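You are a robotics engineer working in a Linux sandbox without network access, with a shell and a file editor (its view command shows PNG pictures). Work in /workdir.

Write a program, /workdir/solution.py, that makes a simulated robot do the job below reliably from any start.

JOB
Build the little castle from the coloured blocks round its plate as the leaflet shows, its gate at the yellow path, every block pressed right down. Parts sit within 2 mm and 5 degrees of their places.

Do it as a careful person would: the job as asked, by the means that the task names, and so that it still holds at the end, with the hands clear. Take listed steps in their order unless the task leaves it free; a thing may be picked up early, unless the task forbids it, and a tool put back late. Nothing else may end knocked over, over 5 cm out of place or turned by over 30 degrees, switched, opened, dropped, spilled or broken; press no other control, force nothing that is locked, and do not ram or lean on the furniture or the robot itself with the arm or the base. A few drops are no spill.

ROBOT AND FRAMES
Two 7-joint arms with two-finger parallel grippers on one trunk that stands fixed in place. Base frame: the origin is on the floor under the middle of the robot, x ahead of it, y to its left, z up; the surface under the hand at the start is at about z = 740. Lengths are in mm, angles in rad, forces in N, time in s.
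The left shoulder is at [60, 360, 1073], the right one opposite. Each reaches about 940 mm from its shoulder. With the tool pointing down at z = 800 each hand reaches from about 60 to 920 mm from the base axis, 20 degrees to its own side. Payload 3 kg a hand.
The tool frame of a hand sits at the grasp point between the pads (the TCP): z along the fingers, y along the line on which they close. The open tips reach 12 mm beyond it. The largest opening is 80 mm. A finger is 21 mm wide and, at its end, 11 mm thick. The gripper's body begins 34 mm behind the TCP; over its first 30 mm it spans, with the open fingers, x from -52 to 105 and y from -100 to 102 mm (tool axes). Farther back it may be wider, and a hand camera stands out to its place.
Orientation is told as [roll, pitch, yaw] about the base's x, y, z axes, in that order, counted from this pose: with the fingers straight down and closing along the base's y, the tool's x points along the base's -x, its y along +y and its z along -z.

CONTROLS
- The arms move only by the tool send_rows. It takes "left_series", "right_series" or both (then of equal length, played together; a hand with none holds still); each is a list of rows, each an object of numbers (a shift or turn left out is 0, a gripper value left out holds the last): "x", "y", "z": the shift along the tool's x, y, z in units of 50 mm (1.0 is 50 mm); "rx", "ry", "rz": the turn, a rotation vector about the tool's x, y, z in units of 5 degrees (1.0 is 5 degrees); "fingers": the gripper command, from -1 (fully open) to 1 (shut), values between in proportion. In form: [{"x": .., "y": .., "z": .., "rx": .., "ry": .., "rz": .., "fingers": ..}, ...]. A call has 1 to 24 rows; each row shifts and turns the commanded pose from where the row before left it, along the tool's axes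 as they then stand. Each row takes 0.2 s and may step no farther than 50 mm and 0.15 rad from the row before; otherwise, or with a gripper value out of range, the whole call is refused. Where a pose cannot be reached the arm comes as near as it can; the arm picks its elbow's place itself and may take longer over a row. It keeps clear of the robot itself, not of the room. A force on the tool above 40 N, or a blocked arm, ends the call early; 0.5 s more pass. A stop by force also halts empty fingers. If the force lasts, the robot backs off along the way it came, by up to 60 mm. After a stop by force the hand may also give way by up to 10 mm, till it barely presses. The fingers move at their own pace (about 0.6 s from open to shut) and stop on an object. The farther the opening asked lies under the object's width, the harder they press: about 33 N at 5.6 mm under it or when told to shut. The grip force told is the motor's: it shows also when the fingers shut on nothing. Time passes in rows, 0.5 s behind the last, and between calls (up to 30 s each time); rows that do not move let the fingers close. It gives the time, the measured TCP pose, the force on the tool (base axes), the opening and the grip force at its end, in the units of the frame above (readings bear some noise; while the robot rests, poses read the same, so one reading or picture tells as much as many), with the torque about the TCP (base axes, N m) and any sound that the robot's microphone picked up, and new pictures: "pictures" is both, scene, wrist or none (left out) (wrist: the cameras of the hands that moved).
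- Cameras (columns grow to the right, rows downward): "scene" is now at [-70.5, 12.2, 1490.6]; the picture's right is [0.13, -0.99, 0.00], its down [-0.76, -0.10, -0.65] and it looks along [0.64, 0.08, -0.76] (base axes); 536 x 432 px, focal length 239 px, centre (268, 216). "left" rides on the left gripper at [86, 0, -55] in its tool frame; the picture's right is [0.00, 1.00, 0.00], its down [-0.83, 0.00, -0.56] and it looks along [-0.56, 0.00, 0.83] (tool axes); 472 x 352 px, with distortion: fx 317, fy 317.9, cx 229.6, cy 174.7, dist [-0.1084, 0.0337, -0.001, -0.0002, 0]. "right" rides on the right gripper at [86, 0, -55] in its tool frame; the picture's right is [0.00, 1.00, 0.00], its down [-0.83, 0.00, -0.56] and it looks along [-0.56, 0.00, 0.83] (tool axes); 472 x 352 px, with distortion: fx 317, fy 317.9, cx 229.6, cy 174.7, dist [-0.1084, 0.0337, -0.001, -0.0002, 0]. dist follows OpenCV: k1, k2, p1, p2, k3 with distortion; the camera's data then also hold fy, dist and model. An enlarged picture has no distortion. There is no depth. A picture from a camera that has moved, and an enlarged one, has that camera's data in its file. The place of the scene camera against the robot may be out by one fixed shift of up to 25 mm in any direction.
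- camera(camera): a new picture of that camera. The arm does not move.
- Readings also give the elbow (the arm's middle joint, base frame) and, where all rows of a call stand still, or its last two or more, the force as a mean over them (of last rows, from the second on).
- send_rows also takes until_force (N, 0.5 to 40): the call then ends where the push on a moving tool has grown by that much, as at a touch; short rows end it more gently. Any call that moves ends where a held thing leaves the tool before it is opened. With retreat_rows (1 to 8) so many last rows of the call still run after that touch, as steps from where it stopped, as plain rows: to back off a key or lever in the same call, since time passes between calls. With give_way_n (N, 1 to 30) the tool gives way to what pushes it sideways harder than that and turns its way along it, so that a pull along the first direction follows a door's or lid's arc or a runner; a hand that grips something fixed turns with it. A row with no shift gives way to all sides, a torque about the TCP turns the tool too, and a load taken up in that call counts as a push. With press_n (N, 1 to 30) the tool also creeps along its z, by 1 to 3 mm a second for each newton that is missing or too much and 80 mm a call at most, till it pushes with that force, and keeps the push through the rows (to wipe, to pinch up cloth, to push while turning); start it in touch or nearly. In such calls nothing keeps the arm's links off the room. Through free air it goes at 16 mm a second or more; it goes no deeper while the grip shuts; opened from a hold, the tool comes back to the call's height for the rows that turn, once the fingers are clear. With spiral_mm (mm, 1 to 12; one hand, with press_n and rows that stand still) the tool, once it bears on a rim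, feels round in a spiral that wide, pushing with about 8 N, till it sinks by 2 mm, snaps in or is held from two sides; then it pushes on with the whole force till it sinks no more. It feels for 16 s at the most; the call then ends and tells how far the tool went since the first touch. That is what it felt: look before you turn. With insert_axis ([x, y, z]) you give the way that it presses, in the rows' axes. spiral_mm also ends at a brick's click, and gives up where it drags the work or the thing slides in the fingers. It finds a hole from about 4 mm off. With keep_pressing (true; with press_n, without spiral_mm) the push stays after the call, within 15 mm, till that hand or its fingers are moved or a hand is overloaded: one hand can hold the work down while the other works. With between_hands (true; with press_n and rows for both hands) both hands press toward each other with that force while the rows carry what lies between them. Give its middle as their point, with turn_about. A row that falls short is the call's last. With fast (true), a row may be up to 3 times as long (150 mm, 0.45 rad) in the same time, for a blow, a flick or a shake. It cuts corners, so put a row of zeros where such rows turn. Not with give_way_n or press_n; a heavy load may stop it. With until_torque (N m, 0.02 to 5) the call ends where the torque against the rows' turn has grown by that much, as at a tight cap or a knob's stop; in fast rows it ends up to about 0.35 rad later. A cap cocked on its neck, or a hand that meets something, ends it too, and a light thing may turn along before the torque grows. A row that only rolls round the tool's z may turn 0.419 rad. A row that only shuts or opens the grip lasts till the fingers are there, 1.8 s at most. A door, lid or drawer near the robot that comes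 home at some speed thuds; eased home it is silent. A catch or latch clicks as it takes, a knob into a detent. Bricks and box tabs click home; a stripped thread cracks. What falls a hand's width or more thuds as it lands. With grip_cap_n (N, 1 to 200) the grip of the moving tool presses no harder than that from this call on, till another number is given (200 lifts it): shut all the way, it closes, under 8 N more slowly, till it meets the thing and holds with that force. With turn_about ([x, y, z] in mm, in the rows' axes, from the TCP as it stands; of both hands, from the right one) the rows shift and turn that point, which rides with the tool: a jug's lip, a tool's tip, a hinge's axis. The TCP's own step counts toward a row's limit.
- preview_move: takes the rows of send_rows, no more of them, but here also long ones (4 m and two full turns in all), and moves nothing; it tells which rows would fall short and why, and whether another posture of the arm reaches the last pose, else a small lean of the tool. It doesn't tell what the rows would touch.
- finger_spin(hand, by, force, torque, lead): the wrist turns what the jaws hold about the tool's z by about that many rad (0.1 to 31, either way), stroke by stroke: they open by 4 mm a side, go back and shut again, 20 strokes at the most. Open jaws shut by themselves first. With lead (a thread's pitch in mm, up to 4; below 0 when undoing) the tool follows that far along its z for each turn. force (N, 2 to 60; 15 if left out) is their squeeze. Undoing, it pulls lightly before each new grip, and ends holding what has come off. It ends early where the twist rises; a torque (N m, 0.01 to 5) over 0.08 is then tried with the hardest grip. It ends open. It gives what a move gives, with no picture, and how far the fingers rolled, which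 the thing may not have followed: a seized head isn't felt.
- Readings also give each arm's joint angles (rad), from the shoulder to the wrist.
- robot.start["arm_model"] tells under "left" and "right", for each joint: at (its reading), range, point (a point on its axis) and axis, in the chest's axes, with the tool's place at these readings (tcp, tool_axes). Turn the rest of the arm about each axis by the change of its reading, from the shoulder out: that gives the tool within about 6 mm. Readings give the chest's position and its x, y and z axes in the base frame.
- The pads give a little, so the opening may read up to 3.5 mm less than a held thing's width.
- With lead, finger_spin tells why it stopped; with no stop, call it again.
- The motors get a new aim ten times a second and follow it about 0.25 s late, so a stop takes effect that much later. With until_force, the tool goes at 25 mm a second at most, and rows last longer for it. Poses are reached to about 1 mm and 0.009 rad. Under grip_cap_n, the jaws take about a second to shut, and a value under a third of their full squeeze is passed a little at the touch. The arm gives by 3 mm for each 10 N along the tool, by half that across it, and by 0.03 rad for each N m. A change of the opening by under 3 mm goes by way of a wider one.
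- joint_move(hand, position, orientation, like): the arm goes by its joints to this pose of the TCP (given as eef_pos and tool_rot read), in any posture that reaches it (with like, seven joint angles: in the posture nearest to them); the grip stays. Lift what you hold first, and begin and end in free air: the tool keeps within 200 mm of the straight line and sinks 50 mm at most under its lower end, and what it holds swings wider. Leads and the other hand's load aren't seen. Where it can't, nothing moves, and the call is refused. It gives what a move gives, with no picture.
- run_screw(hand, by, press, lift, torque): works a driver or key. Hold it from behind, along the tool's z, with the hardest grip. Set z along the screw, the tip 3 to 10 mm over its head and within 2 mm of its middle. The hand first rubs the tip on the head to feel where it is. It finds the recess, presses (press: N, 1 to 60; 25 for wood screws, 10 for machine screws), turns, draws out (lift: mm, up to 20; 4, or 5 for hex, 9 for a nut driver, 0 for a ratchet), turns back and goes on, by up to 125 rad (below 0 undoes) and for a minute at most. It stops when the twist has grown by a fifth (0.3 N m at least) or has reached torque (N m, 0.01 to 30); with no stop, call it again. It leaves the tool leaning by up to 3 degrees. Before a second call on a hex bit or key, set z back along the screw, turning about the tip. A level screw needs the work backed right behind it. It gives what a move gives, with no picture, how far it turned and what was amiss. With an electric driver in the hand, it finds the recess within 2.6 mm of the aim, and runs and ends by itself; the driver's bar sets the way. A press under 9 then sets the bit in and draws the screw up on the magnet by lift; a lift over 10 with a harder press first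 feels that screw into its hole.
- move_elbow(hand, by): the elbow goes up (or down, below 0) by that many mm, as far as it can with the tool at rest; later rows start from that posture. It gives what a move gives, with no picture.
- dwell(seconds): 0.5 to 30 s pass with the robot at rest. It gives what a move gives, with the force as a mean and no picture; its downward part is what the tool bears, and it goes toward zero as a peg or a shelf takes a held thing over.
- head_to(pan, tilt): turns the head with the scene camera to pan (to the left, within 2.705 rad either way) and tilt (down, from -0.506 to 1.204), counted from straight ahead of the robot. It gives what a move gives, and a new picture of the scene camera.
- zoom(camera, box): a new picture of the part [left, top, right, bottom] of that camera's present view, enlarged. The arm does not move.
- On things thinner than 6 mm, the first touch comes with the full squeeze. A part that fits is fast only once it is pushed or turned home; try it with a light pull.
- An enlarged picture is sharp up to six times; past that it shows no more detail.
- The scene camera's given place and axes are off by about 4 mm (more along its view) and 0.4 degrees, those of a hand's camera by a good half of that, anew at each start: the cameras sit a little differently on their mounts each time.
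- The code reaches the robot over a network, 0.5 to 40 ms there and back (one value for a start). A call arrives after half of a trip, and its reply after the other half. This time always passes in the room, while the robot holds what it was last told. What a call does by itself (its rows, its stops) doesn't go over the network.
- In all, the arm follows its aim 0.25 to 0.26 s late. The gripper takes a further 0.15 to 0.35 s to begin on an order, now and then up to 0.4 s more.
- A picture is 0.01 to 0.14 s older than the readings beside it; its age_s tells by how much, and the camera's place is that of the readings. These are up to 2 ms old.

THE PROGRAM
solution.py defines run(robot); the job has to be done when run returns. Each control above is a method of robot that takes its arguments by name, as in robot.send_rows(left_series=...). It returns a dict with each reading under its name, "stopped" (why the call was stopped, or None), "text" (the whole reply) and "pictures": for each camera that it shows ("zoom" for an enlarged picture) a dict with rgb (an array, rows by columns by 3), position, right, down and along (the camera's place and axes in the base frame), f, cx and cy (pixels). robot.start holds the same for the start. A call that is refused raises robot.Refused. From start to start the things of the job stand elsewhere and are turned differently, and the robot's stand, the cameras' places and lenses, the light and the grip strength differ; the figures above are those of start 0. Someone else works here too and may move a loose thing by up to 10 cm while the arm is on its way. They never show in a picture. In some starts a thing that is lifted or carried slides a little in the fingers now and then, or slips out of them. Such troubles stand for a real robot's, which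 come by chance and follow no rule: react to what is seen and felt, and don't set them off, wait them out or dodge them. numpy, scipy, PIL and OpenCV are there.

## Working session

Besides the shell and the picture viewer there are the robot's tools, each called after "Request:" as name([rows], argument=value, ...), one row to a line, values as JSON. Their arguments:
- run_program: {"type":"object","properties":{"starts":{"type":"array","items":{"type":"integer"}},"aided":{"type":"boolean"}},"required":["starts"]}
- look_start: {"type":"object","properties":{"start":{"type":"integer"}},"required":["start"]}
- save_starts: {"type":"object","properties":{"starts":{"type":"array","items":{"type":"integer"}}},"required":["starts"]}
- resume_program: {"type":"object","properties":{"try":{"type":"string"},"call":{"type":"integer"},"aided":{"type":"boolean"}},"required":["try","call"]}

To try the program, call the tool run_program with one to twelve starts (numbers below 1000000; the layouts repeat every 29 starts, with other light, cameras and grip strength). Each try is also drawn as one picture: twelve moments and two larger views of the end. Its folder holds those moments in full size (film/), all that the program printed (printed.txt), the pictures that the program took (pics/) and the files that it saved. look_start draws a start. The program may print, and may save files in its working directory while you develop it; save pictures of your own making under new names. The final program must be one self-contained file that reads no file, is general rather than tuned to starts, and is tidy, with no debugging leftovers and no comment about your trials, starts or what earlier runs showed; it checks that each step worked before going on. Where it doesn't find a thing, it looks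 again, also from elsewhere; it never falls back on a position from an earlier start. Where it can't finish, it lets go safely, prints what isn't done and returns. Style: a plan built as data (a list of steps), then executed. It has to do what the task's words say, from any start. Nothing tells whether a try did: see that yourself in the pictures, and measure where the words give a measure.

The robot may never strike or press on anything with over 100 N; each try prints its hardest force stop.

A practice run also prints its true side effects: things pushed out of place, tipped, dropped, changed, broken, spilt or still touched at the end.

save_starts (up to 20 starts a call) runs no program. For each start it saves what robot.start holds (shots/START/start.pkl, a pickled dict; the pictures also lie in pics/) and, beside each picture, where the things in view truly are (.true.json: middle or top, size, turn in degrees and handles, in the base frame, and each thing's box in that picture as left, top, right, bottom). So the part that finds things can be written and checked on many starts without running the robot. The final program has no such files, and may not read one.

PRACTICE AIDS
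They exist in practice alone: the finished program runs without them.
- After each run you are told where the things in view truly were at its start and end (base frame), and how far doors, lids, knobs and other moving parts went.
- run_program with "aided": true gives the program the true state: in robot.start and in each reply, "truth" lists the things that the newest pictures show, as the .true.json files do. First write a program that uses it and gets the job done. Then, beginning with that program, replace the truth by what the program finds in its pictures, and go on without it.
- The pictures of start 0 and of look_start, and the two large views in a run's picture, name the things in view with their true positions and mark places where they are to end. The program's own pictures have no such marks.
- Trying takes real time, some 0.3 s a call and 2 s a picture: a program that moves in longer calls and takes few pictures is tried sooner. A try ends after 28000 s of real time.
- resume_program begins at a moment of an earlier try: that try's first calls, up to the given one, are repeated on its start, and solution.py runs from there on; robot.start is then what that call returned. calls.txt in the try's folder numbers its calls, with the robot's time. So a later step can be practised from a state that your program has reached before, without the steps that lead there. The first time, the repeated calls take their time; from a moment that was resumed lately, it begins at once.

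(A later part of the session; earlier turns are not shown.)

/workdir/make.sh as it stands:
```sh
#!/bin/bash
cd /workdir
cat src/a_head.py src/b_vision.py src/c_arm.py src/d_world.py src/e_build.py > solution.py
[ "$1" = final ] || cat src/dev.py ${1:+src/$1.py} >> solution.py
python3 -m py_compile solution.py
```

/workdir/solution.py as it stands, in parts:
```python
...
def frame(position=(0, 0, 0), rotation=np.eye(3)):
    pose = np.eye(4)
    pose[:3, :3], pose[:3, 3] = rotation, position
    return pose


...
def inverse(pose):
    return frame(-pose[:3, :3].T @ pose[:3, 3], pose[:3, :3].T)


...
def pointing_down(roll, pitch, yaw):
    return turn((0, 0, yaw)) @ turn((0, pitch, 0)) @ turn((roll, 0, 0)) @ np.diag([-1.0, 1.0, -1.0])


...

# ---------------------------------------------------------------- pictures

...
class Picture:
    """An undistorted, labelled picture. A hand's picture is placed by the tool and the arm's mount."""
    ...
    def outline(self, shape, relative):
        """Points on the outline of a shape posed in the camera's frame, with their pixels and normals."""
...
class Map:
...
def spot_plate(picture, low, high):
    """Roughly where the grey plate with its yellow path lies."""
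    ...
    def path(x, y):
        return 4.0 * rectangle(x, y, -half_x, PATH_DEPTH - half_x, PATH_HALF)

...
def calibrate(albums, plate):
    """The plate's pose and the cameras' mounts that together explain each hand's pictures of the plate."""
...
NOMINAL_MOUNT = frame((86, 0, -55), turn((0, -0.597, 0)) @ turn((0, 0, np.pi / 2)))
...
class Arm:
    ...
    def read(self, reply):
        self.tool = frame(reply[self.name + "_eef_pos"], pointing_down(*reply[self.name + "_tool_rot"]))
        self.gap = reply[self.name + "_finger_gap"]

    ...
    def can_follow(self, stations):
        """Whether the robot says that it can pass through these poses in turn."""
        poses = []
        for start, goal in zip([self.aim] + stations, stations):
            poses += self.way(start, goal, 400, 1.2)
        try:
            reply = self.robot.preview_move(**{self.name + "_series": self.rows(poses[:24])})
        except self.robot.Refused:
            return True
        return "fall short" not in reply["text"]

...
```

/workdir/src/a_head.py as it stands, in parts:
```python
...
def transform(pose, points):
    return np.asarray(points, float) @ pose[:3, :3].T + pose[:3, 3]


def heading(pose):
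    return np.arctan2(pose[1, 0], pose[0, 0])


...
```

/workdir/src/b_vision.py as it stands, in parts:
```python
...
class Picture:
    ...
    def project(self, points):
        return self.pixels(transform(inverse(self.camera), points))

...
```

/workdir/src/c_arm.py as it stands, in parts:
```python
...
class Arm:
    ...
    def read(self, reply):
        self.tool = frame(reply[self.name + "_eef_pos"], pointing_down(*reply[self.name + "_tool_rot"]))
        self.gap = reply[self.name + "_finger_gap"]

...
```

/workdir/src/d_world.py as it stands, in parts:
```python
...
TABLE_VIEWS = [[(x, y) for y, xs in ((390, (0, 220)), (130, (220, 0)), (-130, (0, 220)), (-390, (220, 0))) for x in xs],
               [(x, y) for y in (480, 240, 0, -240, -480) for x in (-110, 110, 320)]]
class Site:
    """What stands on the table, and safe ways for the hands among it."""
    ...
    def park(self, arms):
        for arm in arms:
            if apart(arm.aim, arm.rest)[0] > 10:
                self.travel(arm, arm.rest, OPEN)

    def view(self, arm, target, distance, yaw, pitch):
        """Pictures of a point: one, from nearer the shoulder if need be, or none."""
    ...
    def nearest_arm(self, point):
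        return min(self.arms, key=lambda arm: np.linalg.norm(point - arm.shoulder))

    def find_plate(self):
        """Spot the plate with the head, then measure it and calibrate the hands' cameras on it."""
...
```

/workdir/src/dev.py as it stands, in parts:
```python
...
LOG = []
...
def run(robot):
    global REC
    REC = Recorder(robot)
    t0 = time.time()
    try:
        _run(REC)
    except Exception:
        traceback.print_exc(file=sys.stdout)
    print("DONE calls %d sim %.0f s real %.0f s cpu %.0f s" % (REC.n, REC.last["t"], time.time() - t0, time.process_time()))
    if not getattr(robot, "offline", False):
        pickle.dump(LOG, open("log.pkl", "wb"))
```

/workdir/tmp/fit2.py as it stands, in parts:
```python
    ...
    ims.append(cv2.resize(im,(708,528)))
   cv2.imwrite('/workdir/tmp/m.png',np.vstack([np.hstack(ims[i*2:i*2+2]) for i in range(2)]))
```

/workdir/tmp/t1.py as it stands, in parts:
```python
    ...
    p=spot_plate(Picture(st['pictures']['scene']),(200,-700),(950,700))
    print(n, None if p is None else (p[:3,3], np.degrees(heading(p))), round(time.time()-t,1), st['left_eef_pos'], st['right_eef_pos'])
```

```bash
cd /workdir; cat runs/013_start0/printed.txt | cut -c1-260 | head -70; ls runs/013_start0/pics | grep png
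```

```text
== #0 t=0 Slot(step=2, colour=4, studs=3, column=0, row=1, course=0, runs='back')
calibrate 0.7s views [4, 4] plate [488.25  39.93 749.1 ] yaw -0.02 (rough [488.  40. 749.] 0.0)
   mount [-1.4  -0.11  2.7 ] [-0.13  0.17 -0.21]
   mount [-0.78 -1.56 -1.79] [-0.01  0.1   0.19]
#76 survey 27.8s: 12 loose, leaflet [796.6   10.69 742.  ] yaw -1.0
      red4 c=[ 730.1 -185.3  769. ] yaw 113.4
      red1 c=[440.9 470.5 756.2] yaw 121.2 NOT UPRIGHT z=[0.86 0.52 0.  ]
      green2 c=[ 402.1 -301.4  769. ] yaw 45.3
      green2 c=[591.5 336.3 769. ] yaw 100.0
      green1 c=[703.1 -70.  769. ] yaw 104.7
      blue3 c=[720.9 294.9 769. ] yaw 111.0
      blue3 c=[ 706.7 -397.4  769. ] yaw 136.9
      blue2 c=[630.3 153.4 769. ] yaw 87.1
      blue2 c=[630.5  31.4 769. ] yaw 93.2
      yellow2 c=[744.3 102.8 769. ] yaw 82.5
      yellow1 c=[673.2 463.5 756.2] yaw 16.5 NOT UPRIGHT z=[ 0.28 -0.96  0.  ]
      yellow2 c=[ 443.5 -200.2  769. ] yaw 85.5
 #78 move 0.8s FINAL left blue3 c=[720.9 294.9 769. ] yaw 111.0 grasp [ 0.  0. 36.] lean 0 open 56 -> blue3 c=[517.1 155.4 778.1] yaw 180.0
  #80 confirm blue3 c=[719.9 293.6 769. ] yaw 110.9 moved [-1.  -1.3  0. ] | truth three d=[-0.1 -0.4 -0. ] dyaw -0.1 tilt 0
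   #85 t=181.7 left 9 rows {'until_force': 6} -> [720.9 293.3 775.2] [0.0, 0.005, -1.199] F=[-0.1  0.   0.1] gap 55.7 elbow z 1233 | 
  #91 load shift [ 0.37 -0.    0.2 ] pitch 2.2 | truth three d=[ 0.2  0.5 -1.2] dyaw 0.1 tilt 0
   #96 t=196.1 left 8 rows {'until_force': 6} -> [516.5 156.2 809.2] [-0.003, -0.038, 0.004] F=[ 0.6 -0.7 -0.4] gap 31.7 elbow z 1339 | 
   #99 t=202.3 left 22 rows {'until_force': 16.0} -> [517.8 155.4 784. ] [-0.002, -0.035, 0.0] F=[ 0.  -0.1  0.9] gap 31.7 elbow z 1324 | stopped in row 19 (left hand): the force on the tool changed by as much as was asked; the commanded pose now lies on the r
      text: left joints allow a turn about the tool's z of: [4.887, -2.443] / stopped in row 19 (left hand): the force on the tool changed by as much as was asked; the commanded pose now lies on the row's line, as far along as the tool got
  #99 release blue3 c=[517.4 155.4 776.8] yaw 180.0
== #101 t=205 Slot(step=2, colour=4, studs=3, column=7, row=1, course=0, runs='back')
 #103 move 0.6s FINAL right blue3 c=[ 706.7 -397.4  769. ] yaw 136.9 grasp [ 0.  0. 36.] lean 0 open 56 -> blue3 c=[517.  -75.6 778.1] yaw 180.0
  #106 confirm blue3 c=[ 704.4 -395.9  769. ] yaw 136.9 moved [-2.3  1.4  0. ] | truth three d=[-1.6  1.1  0. ] dyaw -0.1 tilt 0
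   #111 t=221.7 right 9 rows {'until_force': 6} -> [ 703.8 -395.9  776.4] [-0.005, 0.004, 2.389] F=[-0.4  0.4  0.4] gap 55.7 elbow z 1246 | 
  #115 load shift [ 1.51  0.   -2.56] pitch -4.5 | truth three d=[-1.3 -0.3  3.2] dyaw 0.1 tilt 0
   #120 t=233.7 right 8 rows {'until_force': 6} -> [515.3 -75.9 807.4] [-0.004, 0.08, -3.142] F=[ 0.3 -1.  -0.4] gap 31.8 elbow z 1317 | 
   #124 t=240.1 right 22 rows {'until_force': 16.0} -> [514.  -75.6 784.8] [-0.003, 0.08, 3.142] F=[-1.3  0.7  1.5] gap 31.8 elbow z 1300 | stopped in row 15 (right hand): the force on the tool changed by as much as was asked; the commanded pose now lies on th
      text: right joints allow a turn about the tool's z of: [5.411, -1.92] / stopped in row 15 (right hand): the force on the tool changed by as much as was asked; the commanded pose now lies on the row's line, as far along as the tool got
  !! #124 press_home: the block jammed on its studs
  !! #124 fill: the block jammed on its studs
Traceback (most recent call last):
  File "solution.py", line 1288, in run
    _run(REC)
    ~~~~^^^^^
  File "solution.py", line 1191, in run
    fill(site, slot)
    ~~~~^^^^^^^^^^^^
  File "solution.py", line 1249, in w
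    r = f(*a, **k)
  File "solution.py", line 1183, in fill
    return press_home(site, move.arm, move.goal)
  File "solution.py", line 1249, in w
    r = f(*a, **k)
  File "solution.py", line 1168, in press_home
    raise Mishap("the block jammed on its studs")
<run_path>.Mishap: the block jammed on its studs
DONE calls 124 sim 240 s real 150 s cpu 37 s
000_left.png
000_right.png
000_scene.png
004_scene.png
007_left.png
009_left.png
012_left.png
016_left.png
019_left.png
025_right.png
027_right.png
031_right.png
034_right.png
040_left.png
042_left.png
044_left.png
047_left.png
051_right.png
053_right.png
055_right.png
058_right.png
062_left.png
064_left.png
067_left.png
069_left.png
071_left.png
074_left.png
076_left.png
078_left.png
081_left.png
085_right.png
087_right.png
089_right.png
092_right.png
094_right.png
096_right.png
101_left.png
113_left.png
131_right.png
141_right.png
```

View /workdir/runs/013_start0/film.png

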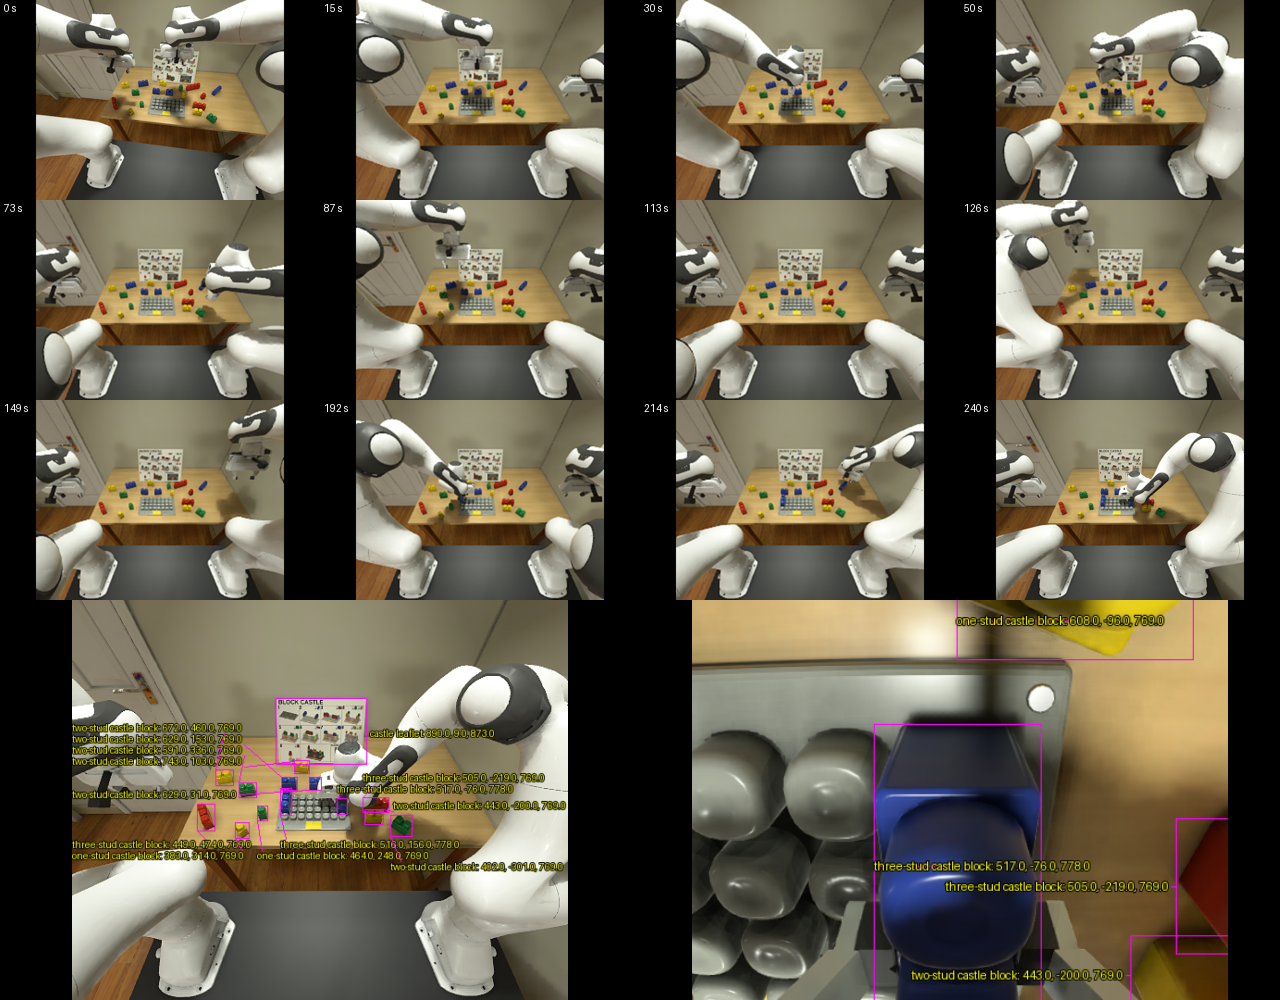

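```bash
cd /workdir; cat > tmp/off.py <<'EOF'
"""offline helpers: load a run's log"""
import sys, pickle, glob, time; sys.path.insert(0,'/workdir')
import solution as S
from solution import *
from PIL import Image
class FakeArm: pass
def load(run):
    d=glob.glob(f'/workdir/runs/{int(run):03d}_*')[0]
    log=pickle.load(open(d+'/log.pkl','rb'))
    return log
def shots(log, mounts=None):
    """[(n, name, data, tool, gap, truth)]"""
    out=[]; last=log[0][2]
    for n,(name,kw,r) in enumerate(log):
        if isinstance(r,str): continue
        if 'left_eef_pos' in r and name!='preview_move': last=r
        if name=='camera' and kw['camera']!='scene':
            h=kw['camera']
            out.append((n,h,r['pictures'][h],frame(last[h+'_eef_pos'],pointing_down(*last[h+'_tool_rot'])),last[h+'_finger_gap'],r.get('truth')))
    return out
def pic(s, mounts):
    a=FakeArm(); a.tool=s[3]; a.gap=s[4]; a.mount=mounts[s[1]]
    p=Picture(s[2],a); p.n=s[0]; p.hand=s[1]; p.truth=s[5]; p.gap=s[4]
    return p
def calib(log):
    sh=shots(log); nom={'left':NOMINAL_MOUNT,'right':NOMINAL_MOUNT}
    p0=pic(sh[0],nom)
    sc=[r for nm,kw,r in log if nm=='head_to'][-1]
    rough=spot_plate(Picture(sc['pictures']['scene']),(200,-700),(950,700))
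    pl=spot_plate(p0,rough[:2,3]-260,rough[:2,3]+260)
    al=[[pic(s,nom) for s in sh[1:9] if s[1]==h] for h in ('left','right')]
    pl,m=S.calibrate.__closure__[2].cell_contents(al,pl) if False else raw('calibrate')(al,pl)
    return pl,dict(zip(('left','right'),m))
def raw(name):
    f=getattr(S,name)
    while getattr(f,'__closure__',None):
        c=[x.cell_contents for x in f.__closure__ if callable(x.cell_contents) and getattr(x.cell_contents,'__name__','')==name]
        if not c: break
        f=c[0]
    return f
PAL=np.array([(150,120,90),(200,200,200),(255,0,0),(0,200,0),(0,0,255),(255,255,0),(0,0,0)],np.uint8)
def draw(p, blocks=(), scale=1, labels=False):
    im=PAL[p.labels] if labels else p.rgb.clip(0,255).astype(np.uint8)
    im=cv2.resize(im,None,fx=scale,fy=scale,interpolation=cv2.INTER_NEAREST if labels else cv2.INTER_CUBIC)
    for b in blocks:
        sh,pose=(b.shape,b.pose) if hasattr(b,'shape') else b
        _,px,_=p.outline(sh,inverse(p.camera)@pose)
        for u,v in (px+0.5)*scale:
            if 0<=u<im.shape[1] and 0<=v<im.shape[0]: cv2.circle(im,(int(u),int(v)),1 if scale>1 else 0,(255,0,255),-1)
    cv2.putText(im,str(getattr(p,'n','')),(4,16),0,0.6,(255,255,255),2)
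    return im
def mosaic(ims, cols, path='/workdir/tmp/m.png'):
    h=max(i.shape[0] for i in ims); w=max(i.shape[1] for i in ims)
    rows=-(-len(ims)//cols); out=np.zeros((rows*h,cols*w,3),np.uint8)
    for k,i in enumerate(ims): out[k//cols*h:k//cols*h+i.shape[0],k%cols*w:k%cols*w+i.shape[1]]=i
    Image.fromarray(out).save(path)
EOF
cat > tmp/t2.py <<'EOF'
from off import *
log=load(13); pl,m=calib(log)
ps=[pic(s,m) for s in shots(log)]
print([p.n for p in ps])
ims=[]
for p in ps[9:15]: ims+= [draw(p), draw(p,labels=True)]
mosaic(ims,4)
EOF
cd tmp; python3 t2.py
```

```text
Traceback (most recent call last):
  File "/workdir/tmp/t2.py", line 2, in <module>
    log=load(13); pl,m=calib(log)
  File "/workdir/tmp/off.py", line 9, in load
    log=pickle.load(open(d+'/log.pkl','rb'))
                    ~~~~^^^^^^^^^^^^^^^^^^^
FileNotFoundError: [Errno 2] No such file or directory: '/workdir/runs/013_start0/log.pkl'
```

View /workdir/tmp/m.png

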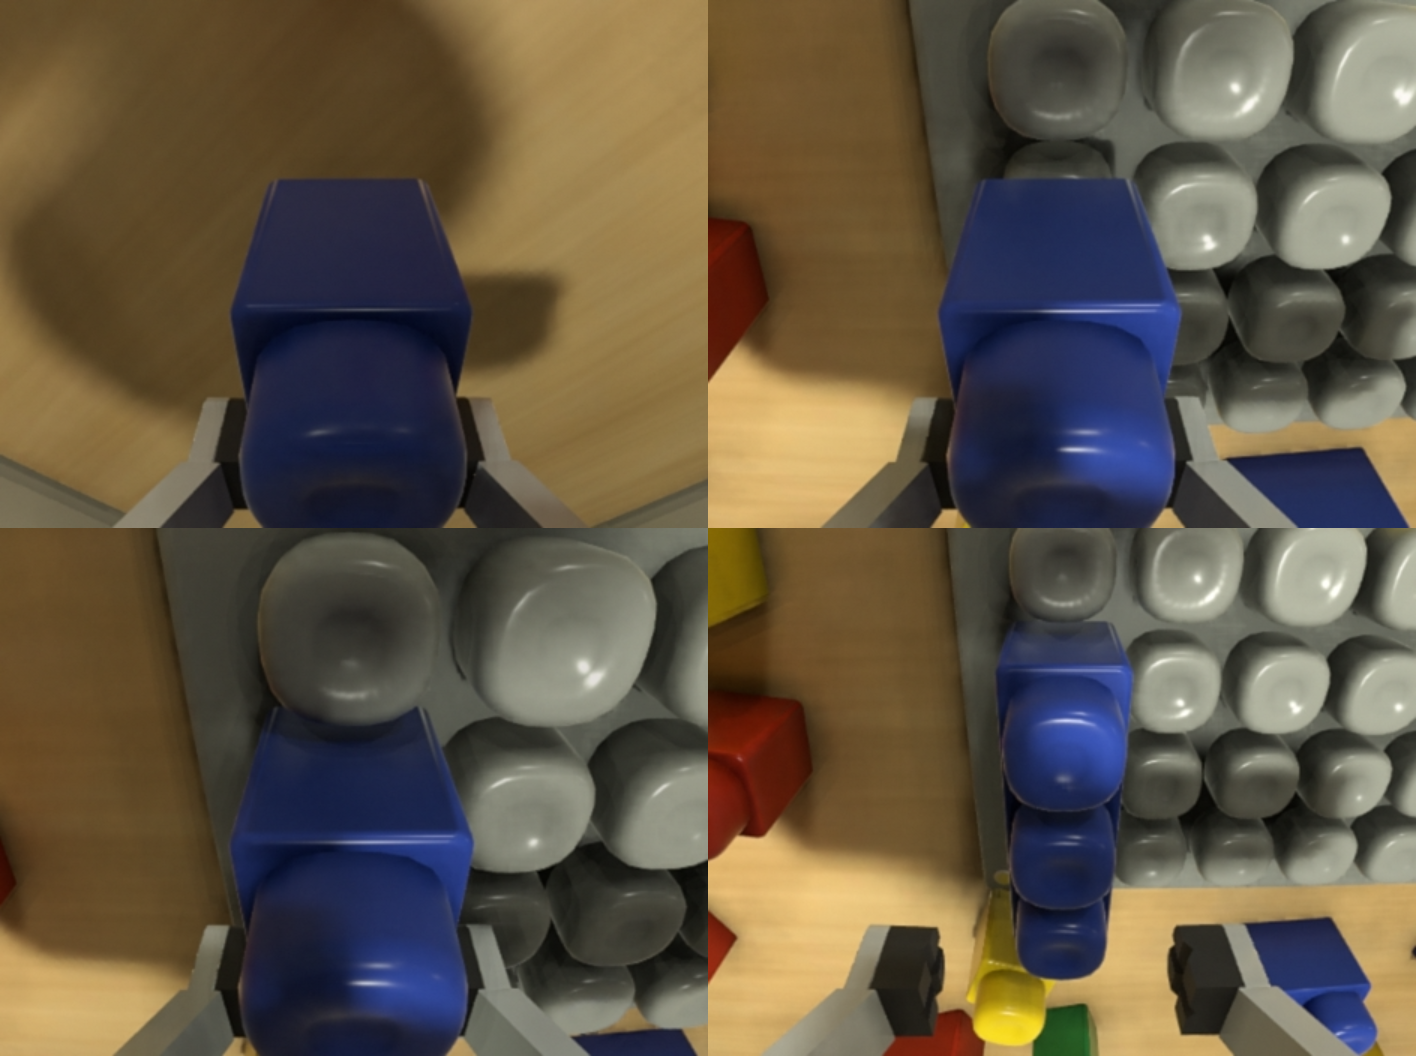

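```bash
cd /workdir; ls -la runs/013_start0 . | head -50; ls -la runs/006_start0/data.pkl; tail -3 runs/013_start0/printed.txt; ls runs/013_start0/pics | head -20; cat runs/013_start0/pics/101_left.json; df -h /workdir | tail -1
```

```text
.:
total 112
drwxr-xr-x  9 agent agent  4096 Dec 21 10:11 .
drwxr-xr-x 22 root  root   4096 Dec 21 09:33 ..
drwxr-xr-x  2 agent agent  4096 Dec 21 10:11 __pycache__
-rw-r--r--  1 agent agent  1369 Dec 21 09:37 base.py
-rwxr-xr-x  1 agent agent   215 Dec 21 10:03 make.sh
drwxr-xr-x  2 agent agent  4096 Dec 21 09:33 pics
drwxr-xr-x 14 agent agent  4096 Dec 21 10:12 runs
drwxr-xr-x 22 agent agent  4096 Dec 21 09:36 shots
-rw-r--r--  1 agent agent 61500 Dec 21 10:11 solution.py
drwxr-xr-x  2 agent agent  4096 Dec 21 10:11 src
drwxr-xr-x  3 agent agent  4096 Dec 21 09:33 start0
drwxr-xr-x  2 agent agent  4096 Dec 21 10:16 tmp

runs/013_start0:
total 1420
drwxr-xr-x  4 agent agent    4096 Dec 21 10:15 .
drwxr-xr-x 14 agent agent    4096 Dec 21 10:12 ..
-rw-r--r--  1 agent agent    2471 Jan  1  1970 calls.txt
drwxr-xr-x  2 agent agent    4096 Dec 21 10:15 film
-rw-r--r--  1 agent agent 1357337 Jan  1  1970 film.png
drwxr-xr-x  2 agent agent    4096 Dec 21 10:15 pics
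-rw-r--r--  1 agent agent    4133 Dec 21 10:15 printed.txt
-rw-r--r--  1 agent agent   61500 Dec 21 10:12 solution.py
-rw-r--r-- 1 agent agent 13052787 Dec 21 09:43 runs/006_start0/data.pkl
    raise Mishap("the block jammed on its studs")
<run_path>.Mishap: the block jammed on its studs
DONE calls 124 sim 240 s real 150 s cpu 37 s
000_left.json
000_left.png
000_right.json
000_right.png
000_scene.json
000_scene.png
004_scene.json
004_scene.png
007_left.json
007_left.png
009_left.json
009_left.png
012_left.json
012_left.png
016_left.json
016_left.png
019_left.json
019_left.png
025_right.json
025_right.png
{"position": [688.7, 374.4, 904.5], "right": [0.9323, 0.3616, -0.0067], "down": [0.3021, -0.7683, 0.5643], "along": [0.1989, -0.5282, -0.8255], "f": 317.0, "cx": 229.6, "cy": 174.7, "fy": 317.9, "dist": [-0.1084, 0.0337, -0.001, -0.0002, 0], "model": "radial", "age_s": 0.014}/dev/vda        252G  1.5G   80G   2% /
```

```bash
cd /workdir; python3 - <<'EOF'
p='src/dev.py'; s=open(p).read()
s=s.replace('''        pickle.dump(LOG, open("log.pkl", "wb"))''','''        def strip(r):
            return r if isinstance(r, str) else {**r, "pictures": {k: {a: b for a, b in v.items() if a != "rgb"} for k, v in (r.get("pictures") or {}).items()}}
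        pickle.dump([(n, kw, strip(r)) for n, kw, r in LOG], open("log.pkl", "wb"))''')
open(p,'w').write(s)
p='tmp/off.py'; s=open(p).read()
s=s.replace('''    return log
''','''    files={}
    for f in sorted(glob.glob(d+'/pics/*.png'),key=lambda f:int(f.split('/')[-1].split('_')[0])): files.setdefault(f.split('_')[-1][:-4],[]).append(f)
    for name,kw,r in log:
        if isinstance(r,str): continue
        for k,v in r['pictures'].items():
            v['file']=files[k].pop(0); v['rgb']=np.array(Image.open(v['file']).convert('RGB'))
    return log
''',1)
open(p,'w').write(s)
EOF
cat > src/surveyonly.py <<'EOF'

def _run(robot):
    site = Site(robot)
    site.find_plate()
    pictures = []
    for x, y in TABLE_VIEWS[0]:
        target = transform(site.plate, (x, y, 0))
        pictures += site.view(site.nearest_arm(target), target, 450, heading(site.plate), 0.55)
    site.park(site.arms)
    robot.head_to(pan=0, tilt=0.7)
    c = Picture(robot.camera(camera="scene")["pictures"]["scene"]).project(transform(site.plate, (380, 0, 120)))
    robot.zoom(camera="scene", box=[int(c[0] - 75), int(c[1] - 60), int(c[0] + 75), int(c[1] + 60)])
EOF
./make.sh surveyonly
```

```text
(no output)
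```

Request:
run_program(starts=[0,3,4,11,15,19], aided=true)

```text
start 0: the program ran to its end; ended at 104 s after 48 calls; force stops 0; side effects: none; picture: runs/014_start0/film.png
truly, at the start (base frame, mm): three-stud castle block middle [720.0, 294.0, 769.0], turned -69.0 degrees; three-stud castle block middle [706.0, -397.0, 769.0], turned 137.0 degrees; three-stud castle block middle [505.0, -219.0, 769.0], turned -98.0 degrees; three-stud castle block middle [449.0, 474.0, 769.0], turned 31.0 degrees; two-stud castle block middle [443.0, -200.0, 769.0], turned -94.0 degrees; two-stud castle block middle [743.0, 103.0, 769.0], turned -98.0 degrees; one-stud castle block middle [464.0, 248.0, 769.0], turned -79.0 degrees; one-stud castle block middle [702.0, -70.0, 769.0], turned 105.0 degrees; two-stud castle block middle [591.0, 336.0, 769.0], turned -80.0 degrees; two-stud castle block middle [402.0, -301.0, 769.0], turned 46.0 degrees; four-stud castle block middle [729.0, -185.0, 769.0], turned -67.0 degrees; two-stud castle block middle [629.0, 153.0, 769.0], turned -93.0 degrees; two-stud castle block middle [629.0, 31.0, 769.0], turned -86.0 degrees; one-stud castle block middle [608.0, -96.0, 769.0], turned -109.0 degrees; one-stud castle block middle [383.0, 314.0, 769.0], turned -134.0 degrees; two-stud castle block middle [672.0, 460.0, 769.0], turned -75.0 degrees
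truly, at the end (base frame, mm): three-stud castle block middle [720.0, 294.0, 769.0], turned -69.0 degrees; three-stud castle block middle [706.0, -397.0, 769.0], turned 137.0 degrees; three-stud castle block middle [505.0, -219.0, 769.0], turned -98.0 degrees; three-stud castle block middle [449.0, 474.0, 769.0], turned 31.0 degrees; two-stud castle block middle [443.0, -200.0, 769.0], turned -94.0 degrees; two-stud castle block middle [743.0, 103.0, 769.0], turned -98.0 degrees; one-stud castle block middle [464.0, 248.0, 769.0], turned -79.0 degrees; one-stud castle block middle [702.0, -70.0, 769.0], turned 105.0 degrees; two-stud castle block middle [591.0, 336.0, 769.0], turned -80.0 degrees; two-stud castle block middle [402.0, -301.0, 769.0], turned 46.0 degrees; four-stud castle block middle [729.0, -185.0, 769.0], turned -67.0 degrees; two-stud castle block middle [629.0, 153.0, 769.0], turned -93.0 degrees; two-stud castle block middle [629.0, 31.0, 769.0], turned -86.0 degrees; one-stud castle block middle [608.0, -96.0, 769.0], turned -109.0 degrees; one-stud castle block middle [383.0, 314.0, 769.0], turned -134.0 degrees; two-stud castle block middle [672.0, 460.0, 769.0], turned -75.0 degrees
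calibrate 0.7s views [4, 4] plate [488.27  40.09 749.05] yaw 0.10 (rough [488.  40. 749.] 0.0)
   mount [-1.61  0.08  2.68] [-0.1   0.18 -0.32]
   mount [-0.98 -1.99 -1.76] [-0.1   0.11  0.1 ]
DONE calls 48 sim 103 s real 105 s cpu 9 s

start 3: the program ran to its end; ended at 109 s after 49 calls; force stops 0; side effects: none; picture: runs/014_start3/film.png
truly, at the start (base frame, mm): three-stud castle block middle [724.0, 76.0, 769.0], turned -157.0 degrees; three-stud castle block middle [633.0, -613.0, 769.0], turned 36.0 degrees; three-stud castle block middle [514.0, -384.0, 769.0], turned -113.0 degrees; three-stud castle block middle [535.0, 256.0, 769.0], turned 37.0 degrees; two-stud castle block middle [438.0, -415.0, 769.0], turned -73.0 degrees; two-stud castle block middle [644.0, -58.0, 769.0], turned -88.0 degrees; one-stud castle block middle [487.0, 11.0, 769.0], turned -62.0 degrees; one-stud castle block middle [615.0, -200.0, 769.0], turned 74.0 degrees; two-stud castle block middle [584.0, 83.0, 769.0], turned -106.0 degrees; two-stud castle block middle [517.0, -487.0, 769.0], turned -58.0 degrees; four-stud castle block middle [663.0, -451.0, 769.0], turned -89.0 degrees; two-stud castle block middle [490.0, 88.0, 769.0], turned -109.0 degrees; two-stud castle block middle [681.0, -168.0, 769.0], turned -89.0 degrees; one-stud castle block middle [598.0, -352.0, 769.0], turned -102.0 degrees; one-stud castle block middle [371.0, 115.0, 769.0], turned -90.0 degrees; two-stud castle block middle [660.0, 192.0, 769.0], turned -116.0 degrees
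truly, at the end (base frame, mm): three-stud castle block middle [724.0, 76.0, 769.0], turned -157.0 degrees; three-stud castle block middle [633.0, -613.0, 769.0], turned 36.0 degrees; three-stud castle block middle [514.0, -384.0, 769.0], turned -113.0 degrees; three-stud castle block middle [535.0, 256.0, 769.0], turned 37.0 degrees; two-stud castle block middle [438.0, -415.0, 769.0], turned -73.0 degrees; two-stud castle block middle [644.0, -58.0, 769.0], turned -88.0 degrees; one-stud castle block middle [487.0, 11.0, 769.0], turned -62.0 degrees; one-stud castle block middle [615.0, -200.0, 769.0], turned 74.0 degrees; two-stud castle block middle [584.0, 83.0, 769.0], turned -106.0 degrees; two-stud castle block middle [517.0, -487.0, 769.0], turned -58.0 degrees; four-stud castle block middle [663.0, -451.0, 769.0], turned -89.0 degrees; two-stud castle block middle [490.0, 88.0, 769.0], turned -109.0 degrees; two-stud castle block middle [681.0, -168.0, 769.0], turned -89.0 degrees; one-stud castle block middle [598.0, -352.0, 769.0], turned -102.0 degrees; one-stud castle block middle [371.0, 115.0, 769.0], turned -90.0 degrees; two-stud castle block middle [660.0, 192.0, 769.0], turned -116.0 degrees
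calibrate 0.7s views [4, 4] plate [ 488.4  -159.96  749.04] yaw -0.11 (rough [ 488. -160.  749.] 0.0)
   mount [-0.64  0.53  1.78] [-0.43 -0.21  0.02]
   mount [-0.51 -1.54 -4.6 ] [-0.2  -0.19 -0.06]
DONE calls 49 sim 107 s real 98 s cpu 9 s

start 4: the program ran to its end; ended at 110 s after 49 calls; force stops 0; side effects: none; picture: runs/014_start4/film.png
truly, at the start (base frame, mm): three-stud castle block middle [750.0, 212.0, 769.0], turned -105.0 degrees; three-stud castle block middle [703.0, -488.0, 769.0], turned -80.0 degrees; three-stud castle block middle [602.0, -302.0, 769.0], turned -97.0 degrees; three-stud castle block middle [552.0, 350.0, 769.0], turned 9.0 degrees; two-stud castle block middle [527.0, -279.0, 769.0], turned -88.0 degrees; two-stud castle block middle [829.0, 51.0, 769.0], turned -89.0 degrees; one-stud castle block middle [579.0, 123.0, 769.0], turned -93.0 degrees; one-stud castle block middle [729.0, -44.0, 769.0], turned -29.0 degrees; two-stud castle block middle [657.0, 147.0, 769.0], turned -98.0 degrees; two-stud castle block middle [620.0, -418.0, 769.0], turned -4.0 degrees; four-stud castle block middle [790.0, -247.0, 769.0], turned -88.0 degrees; two-stud castle block middle [726.0, 77.0, 769.0], turned -78.0 degrees; two-stud castle block middle [784.0, -119.0, 769.0], turned -78.0 degrees; one-stud castle block middle [691.0, -270.0, 769.0], turned -62.0 degrees; one-stud castle block middle [529.0, 227.0, 769.0], turned -108.0 degrees; two-stud castle block middle [708.0, 357.0, 769.0], turned -124.0 degrees
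truly, at the end (base frame, mm): three-stud castle block middle [750.0, 212.0, 769.0], turned -105.0 degrees; three-stud castle block middle [703.0, -488.0, 769.0], turned -80.0 degrees; three-stud castle block middle [602.0, -302.0, 769.0], turned -97.0 degrees; three-stud castle block middle [552.0, 350.0, 769.0], turned 9.0 degrees; two-stud castle block middle [527.0, -279.0, 769.0], turned -88.0 degrees; two-stud castle block middle [829.0, 51.0, 769.0], turned -89.0 degrees; one-stud castle block middle [579.0, 123.0, 769.0], turned -93.0 degrees; one-stud castle block middle [729.0, -44.0, 769.0], turned -29.0 degrees; two-stud castle block middle [657.0, 147.0, 769.0], turned -98.0 degrees; two-stud castle block middle [620.0, -418.0, 769.0], turned -4.0 degrees; four-stud castle block middle [790.0, -247.0, 769.0], turned -88.0 degrees; two-stud castle block middle [726.0, 77.0, 769.0], turned -78.0 degrees; two-stud castle block middle [784.0, -119.0, 769.0], turned -78.0 degrees; one-stud castle block middle [691.0, -270.0, 769.0], turned -62.0 degrees; one-stud castle block middle [529.0, 227.0, 769.0], turned -108.0 degrees; two-stud castle block middle [708.0, 357.0, 769.0], turned -124.0 degrees
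calibrate 0.7s views [4, 4] plate [588.36 -59.78 749.02] yaw -0.06 (rough [588. -60. 749.] 0.0)
   mount [-0.02 -1.51  3.94] [-0.19  0.19 -0.1 ]
   mount [0.95 0.44 1.71] [-0.13 -0.21  0.27]
DONE calls 49 sim 109 s real 109 s cpu 10 s

start 11: the program ran to its end; ended at 111 s after 49 calls; force stops 0; side effects: none; picture: runs/014_start11/film.png
truly, at the start (base frame, mm): three-stud castle block middle [731.0, 173.0, 769.0], turned -79.0 degrees; three-stud castle block middle [716.0, -501.0, 769.0], turned 78.0 degrees; three-stud castle block middle [748.0, -179.0, 769.0], turned -114.0 degrees; three-stud castle block middle [676.0, 352.0, 769.0], turned 21.0 degrees; two-stud castle block middle [558.0, -316.0, 769.0], turned -70.0 degrees; two-stud castle block middle [845.0, -37.0, 769.0], turned -107.0 degrees; one-stud castle block middle [532.0, 154.0, 769.0], turned -72.0 degrees; one-stud castle block middle [820.0, -112.0, 769.0], turned 23.0 degrees; two-stud castle block middle [652.0, 222.0, 769.0], turned 90.0 degrees; two-stud castle block middle [597.0, -453.0, 769.0], turned -42.0 degrees; four-stud castle block middle [807.0, -312.0, 769.0], turned -117.0 degrees; two-stud castle block middle [602.0, 132.0, 769.0], turned -65.0 degrees; two-stud castle block middle [750.0, -32.0, 769.0], turned -58.0 degrees; one-stud castle block middle [602.0, -239.0, 769.0], turned -114.0 degrees; one-stud castle block middle [528.0, 309.0, 769.0], turned -113.0 degrees; two-stud castle block middle [911.0, 258.0, 769.0], turned -132.0 degrees
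truly, at the end (base frame, mm): three-stud castle block middle [731.0, 173.0, 769.0], turned -79.0 degrees; three-stud castle block middle [716.0, -501.0, 769.0], turned 78.0 degrees; three-stud castle block middle [748.0, -179.0, 769.0], turned -114.0 degrees; three-stud castle block middle [676.0, 352.0, 769.0], turned 21.0 degrees; two-stud castle block middle [558.0, -316.0, 769.0], turned -70.0 degrees; two-stud castle block middle [845.0, -37.0, 769.0], turned -107.0 degrees; one-stud castle block middle [532.0, 154.0, 769.0], turned -72.0 degrees; one-stud castle block middle [820.0, -112.0, 769.0], turned 23.0 degrees; two-stud castle block middle [652.0, 222.0, 769.0], turned 90.0 degrees; two-stud castle block middle [597.0, -453.0, 769.0], turned -42.0 degrees; four-stud castle block middle [807.0, -312.0, 769.0], turned -117.0 degrees; two-stud castle block middle [602.0, 132.0, 769.0], turned -65.0 degrees; two-stud castle block middle [750.0, -32.0, 769.0], turned -58.0 degrees; one-stud castle block middle [602.0, -239.0, 769.0], turned -114.0 degrees; one-stud castle block middle [528.0, 309.0, 769.0], turned -113.0 degrees; two-stud castle block middle [911.0, 258.0, 769.0], turned -132.0 degrees
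calibrate 0.7s views [4, 4] plate [588.23 -59.66 748.99] yaw 0.04 (rough [588. -60. 749.] 0.0)
   mount [-2.06  0.98  2.03] [-0.26  0.12 -0.03]
   mount [-0.27 -1.37  1.07] [-0.26  0.11 -0.04]
DONE calls 49 sim 109 s real 102 s cpu 10 s

start 15: the program ran to its end; ended at 113 s after 49 calls; force stops 0; side effects: none; picture: runs/014_start15/film.png
truly, at the start (base frame, mm): three-stud castle block middle [751.0, 263.0, 769.0], turned -82.0 degrees; three-stud castle block middle [606.0, -506.0, 769.0], turned -151.0 degrees; three-stud castle block middle [631.0, -244.0, 769.0], turned -88.0 degrees; three-stud castle block middle [639.0, 414.0, 769.0], turned -5.0 degrees; two-stud castle block middle [533.0, -235.0, 769.0], turned 121.0 degrees; two-stud castle block middle [780.0, 68.0, 769.0], turned -98.0 degrees; one-stud castle block middle [480.0, 189.0, 769.0], turned 140.0 degrees; one-stud castle block middle [775.0, -150.0, 769.0], turned 5.0 degrees; two-stud castle block middle [653.0, 196.0, 769.0], turned -78.0 degrees; two-stud castle block middle [581.0, -356.0, 769.0], turned -27.0 degrees; four-stud castle block middle [756.0, -285.0, 769.0], turned -82.0 degrees; two-stud castle block middle [575.0, 234.0, 769.0], turned -69.0 degrees; two-stud castle block middle [712.0, -95.0, 769.0], turned -74.0 degrees; one-stud castle block middle [686.0, -203.0, 769.0], turned -79.0 degrees; one-stud castle block middle [558.0, 344.0, 769.0], turned -7.0 degrees; two-stud castle block middle [745.0, 366.0, 769.0], turned 9.0 degrees
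truly, at the end (base frame, mm): three-stud castle block middle [751.0, 263.0, 769.0], turned -82.0 degrees; three-stud castle block middle [606.0, -506.0, 769.0], turned -151.0 degrees; three-stud castle block middle [631.0, -244.0, 769.0], turned -88.0 degrees; three-stud castle block middle [639.0, 414.0, 769.0], turned -5.0 degrees; two-stud castle block middle [533.0, -235.0, 769.0], turned 121.0 degrees; two-stud castle block middle [780.0, 68.0, 769.0], turned -98.0 degrees; one-stud castle block middle [480.0, 189.0, 769.0], turned 140.0 degrees; one-stud castle block middle [775.0, -150.0, 769.0], turned 5.0 degrees; two-stud castle block middle [653.0, 196.0, 769.0], turned -78.0 degrees; two-stud castle block middle [581.0, -356.0, 769.0], turned -27.0 degrees; four-stud castle block middle [756.0, -285.0, 769.0], turned -82.0 degrees; two-stud castle block middle [575.0, 234.0, 769.0], turned -69.0 degrees; two-stud castle block middle [712.0, -95.0, 769.0], turned -74.0 degrees; one-stud castle block middle [686.0, -203.0, 769.0], turned -79.0 degrees; one-stud castle block middle [558.0, 344.0, 769.0], turned -7.0 degrees; two-stud castle block middle [745.0, 366.0, 769.0], turned 9.0 degrees
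calibrate 0.7s views [4, 4] plate [588.45  -9.68 749.04] yaw 0.00 (rough [584. -12. 749.] 0.0)
   mount [0.83 0.   2.07] [-0.11  0.02 -0.07]
   mount [ 1.49 -0.68 -1.56] [-0.41  0.1  -0.15]
DONE calls 49 sim 111 s real 107 s cpu 10 s

start 19: the program ran to its end; ended at 108 s after 49 calls; force stops 0; side effects: none; picture: runs/014_start19/film.png
truly, at the start (base frame, mm): three-stud castle block middle [787.0, 129.0, 769.0], turned -137.0 degrees; three-stud castle block middle [724.0, -487.0, 769.0], turned -75.0 degrees; three-stud castle block middle [615.0, -318.0, 769.0], turned -103.0 degrees; three-stud castle block middle [556.0, 313.0, 769.0], turned 23.0 degrees; two-stud castle block middle [519.0, -337.0, 769.0], turned 137.0 degrees; two-stud castle block middle [813.0, -53.0, 769.0], turned -99.0 degrees; one-stud castle block middle [596.0, 76.0, 769.0], turned -76.0 degrees; one-stud castle block middle [750.0, -168.0, 769.0], turned -83.0 degrees; two-stud castle block middle [692.0, 98.0, 769.0], turned -99.0 degrees; two-stud castle block middle [593.0, -464.0, 769.0], turned -29.0 degrees; four-stud castle block middle [769.0, -300.0, 769.0], turned -96.0 degrees; two-stud castle block middle [602.0, 172.0, 769.0], turned -108.0 degrees; two-stud castle block middle [754.0, -94.0, 769.0], turned -101.0 degrees; one-stud castle block middle [697.0, -302.0, 769.0], turned -67.0 degrees; one-stud castle block middle [662.0, 169.0, 769.0], turned -87.0 degrees; two-stud castle block middle [777.0, 257.0, 769.0], turned -84.0 degrees
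truly, at the end (base frame, mm): three-stud castle block middle [787.0, 129.0, 769.0], turned -137.0 degrees; three-stud castle block middle [724.0, -487.0, 769.0], turned -75.0 degrees; three-stud castle block middle [615.0, -318.0, 769.0], turned -103.0 degrees; three-stud castle block middle [556.0, 313.0, 769.0], turned 23.0 degrees; two-stud castle block middle [519.0, -337.0, 769.0], turned 137.0 degrees; two-stud castle block middle [813.0, -53.0, 769.0], turned -99.0 degrees; one-stud castle block middle [596.0, 76.0, 769.0], turned -76.0 degrees; one-stud castle block middle [750.0, -168.0, 769.0], turned -83.0 degrees; two-stud castle block middle [692.0, 98.0, 769.0], turned -99.0 degrees; two-stud castle block middle [593.0, -464.0, 769.0], turned -29.0 degrees; four-stud castle block middle [769.0, -300.0, 769.0], turned -96.0 degrees; two-stud castle block middle [602.0, 172.0, 769.0], turned -108.0 degrees; two-stud castle block middle [754.0, -94.0, 769.0], turned -101.0 degrees; one-stud castle block middle [697.0, -302.0, 769.0], turned -67.0 degrees; one-stud castle block middle [662.0, 169.0, 769.0], turned -87.0 degrees; two-stud castle block middle [777.0, 257.0, 769.0], turned -84.0 degrees
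calibrate 0.7s views [4, 4] plate [ 588.26 -109.93  749.06] yaw -0.11 (rough [ 584. -108.  749.] 0.0)
   mount [ 1.21 -0.71  3.45] [-0.46 -0.19  0.31]
   mount [0.68 2.09 0.5 ] [-0.43 -0.08  0.18]
DONE calls 49 sim 107 s real 108 s cpu 9 s
```

```bash
cd /workdir/tmp; python3 - <<'EOF'
s=open('off.py').read()
s=s.replace("d=glob.glob(f'/workdir/runs/{int(run):03d}_*')[0]","d=glob.glob(f'/workdir/runs/{run}' if isinstance(run,str) else f'/workdir/runs/{run:03d}_*')[0]")
open('off.py','w').write(s)
EOF
cat > t2.py <<'EOF'
from off import *
log=load('014_start0'); pl,m=calib(log)
ps=[pic(s,m) for s in shots(log)]
print([p.n for p in ps])
ims=[]
for p in ps[9:15]: ims+= [draw(p), draw(p,labels=True)]
mosaic(ims,4)
mosaic([np.array(Image.open(f).convert('RGB')) for f in sorted(glob.glob('/workdir/runs/014_*/pics/*zoom.png'))],3,'/workdir/tmp/m2.png')
EOF
python3 t2.py
```

```text
Traceback (most recent call last):
  File "/workdir/tmp/t2.py", line 2, in <module>
    log=load('014_start0'); pl,m=calib(log)
  File "/workdir/tmp/off.py", line 9, in load
    log=pickle.load(open(d+'/log.pkl','rb'))
                    ~~~~^^^^^^^^^^^^^^^^^^^
FileNotFoundError: [Errno 2] No such file or directory: '/workdir/runs/014_start0/log.pkl'
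```

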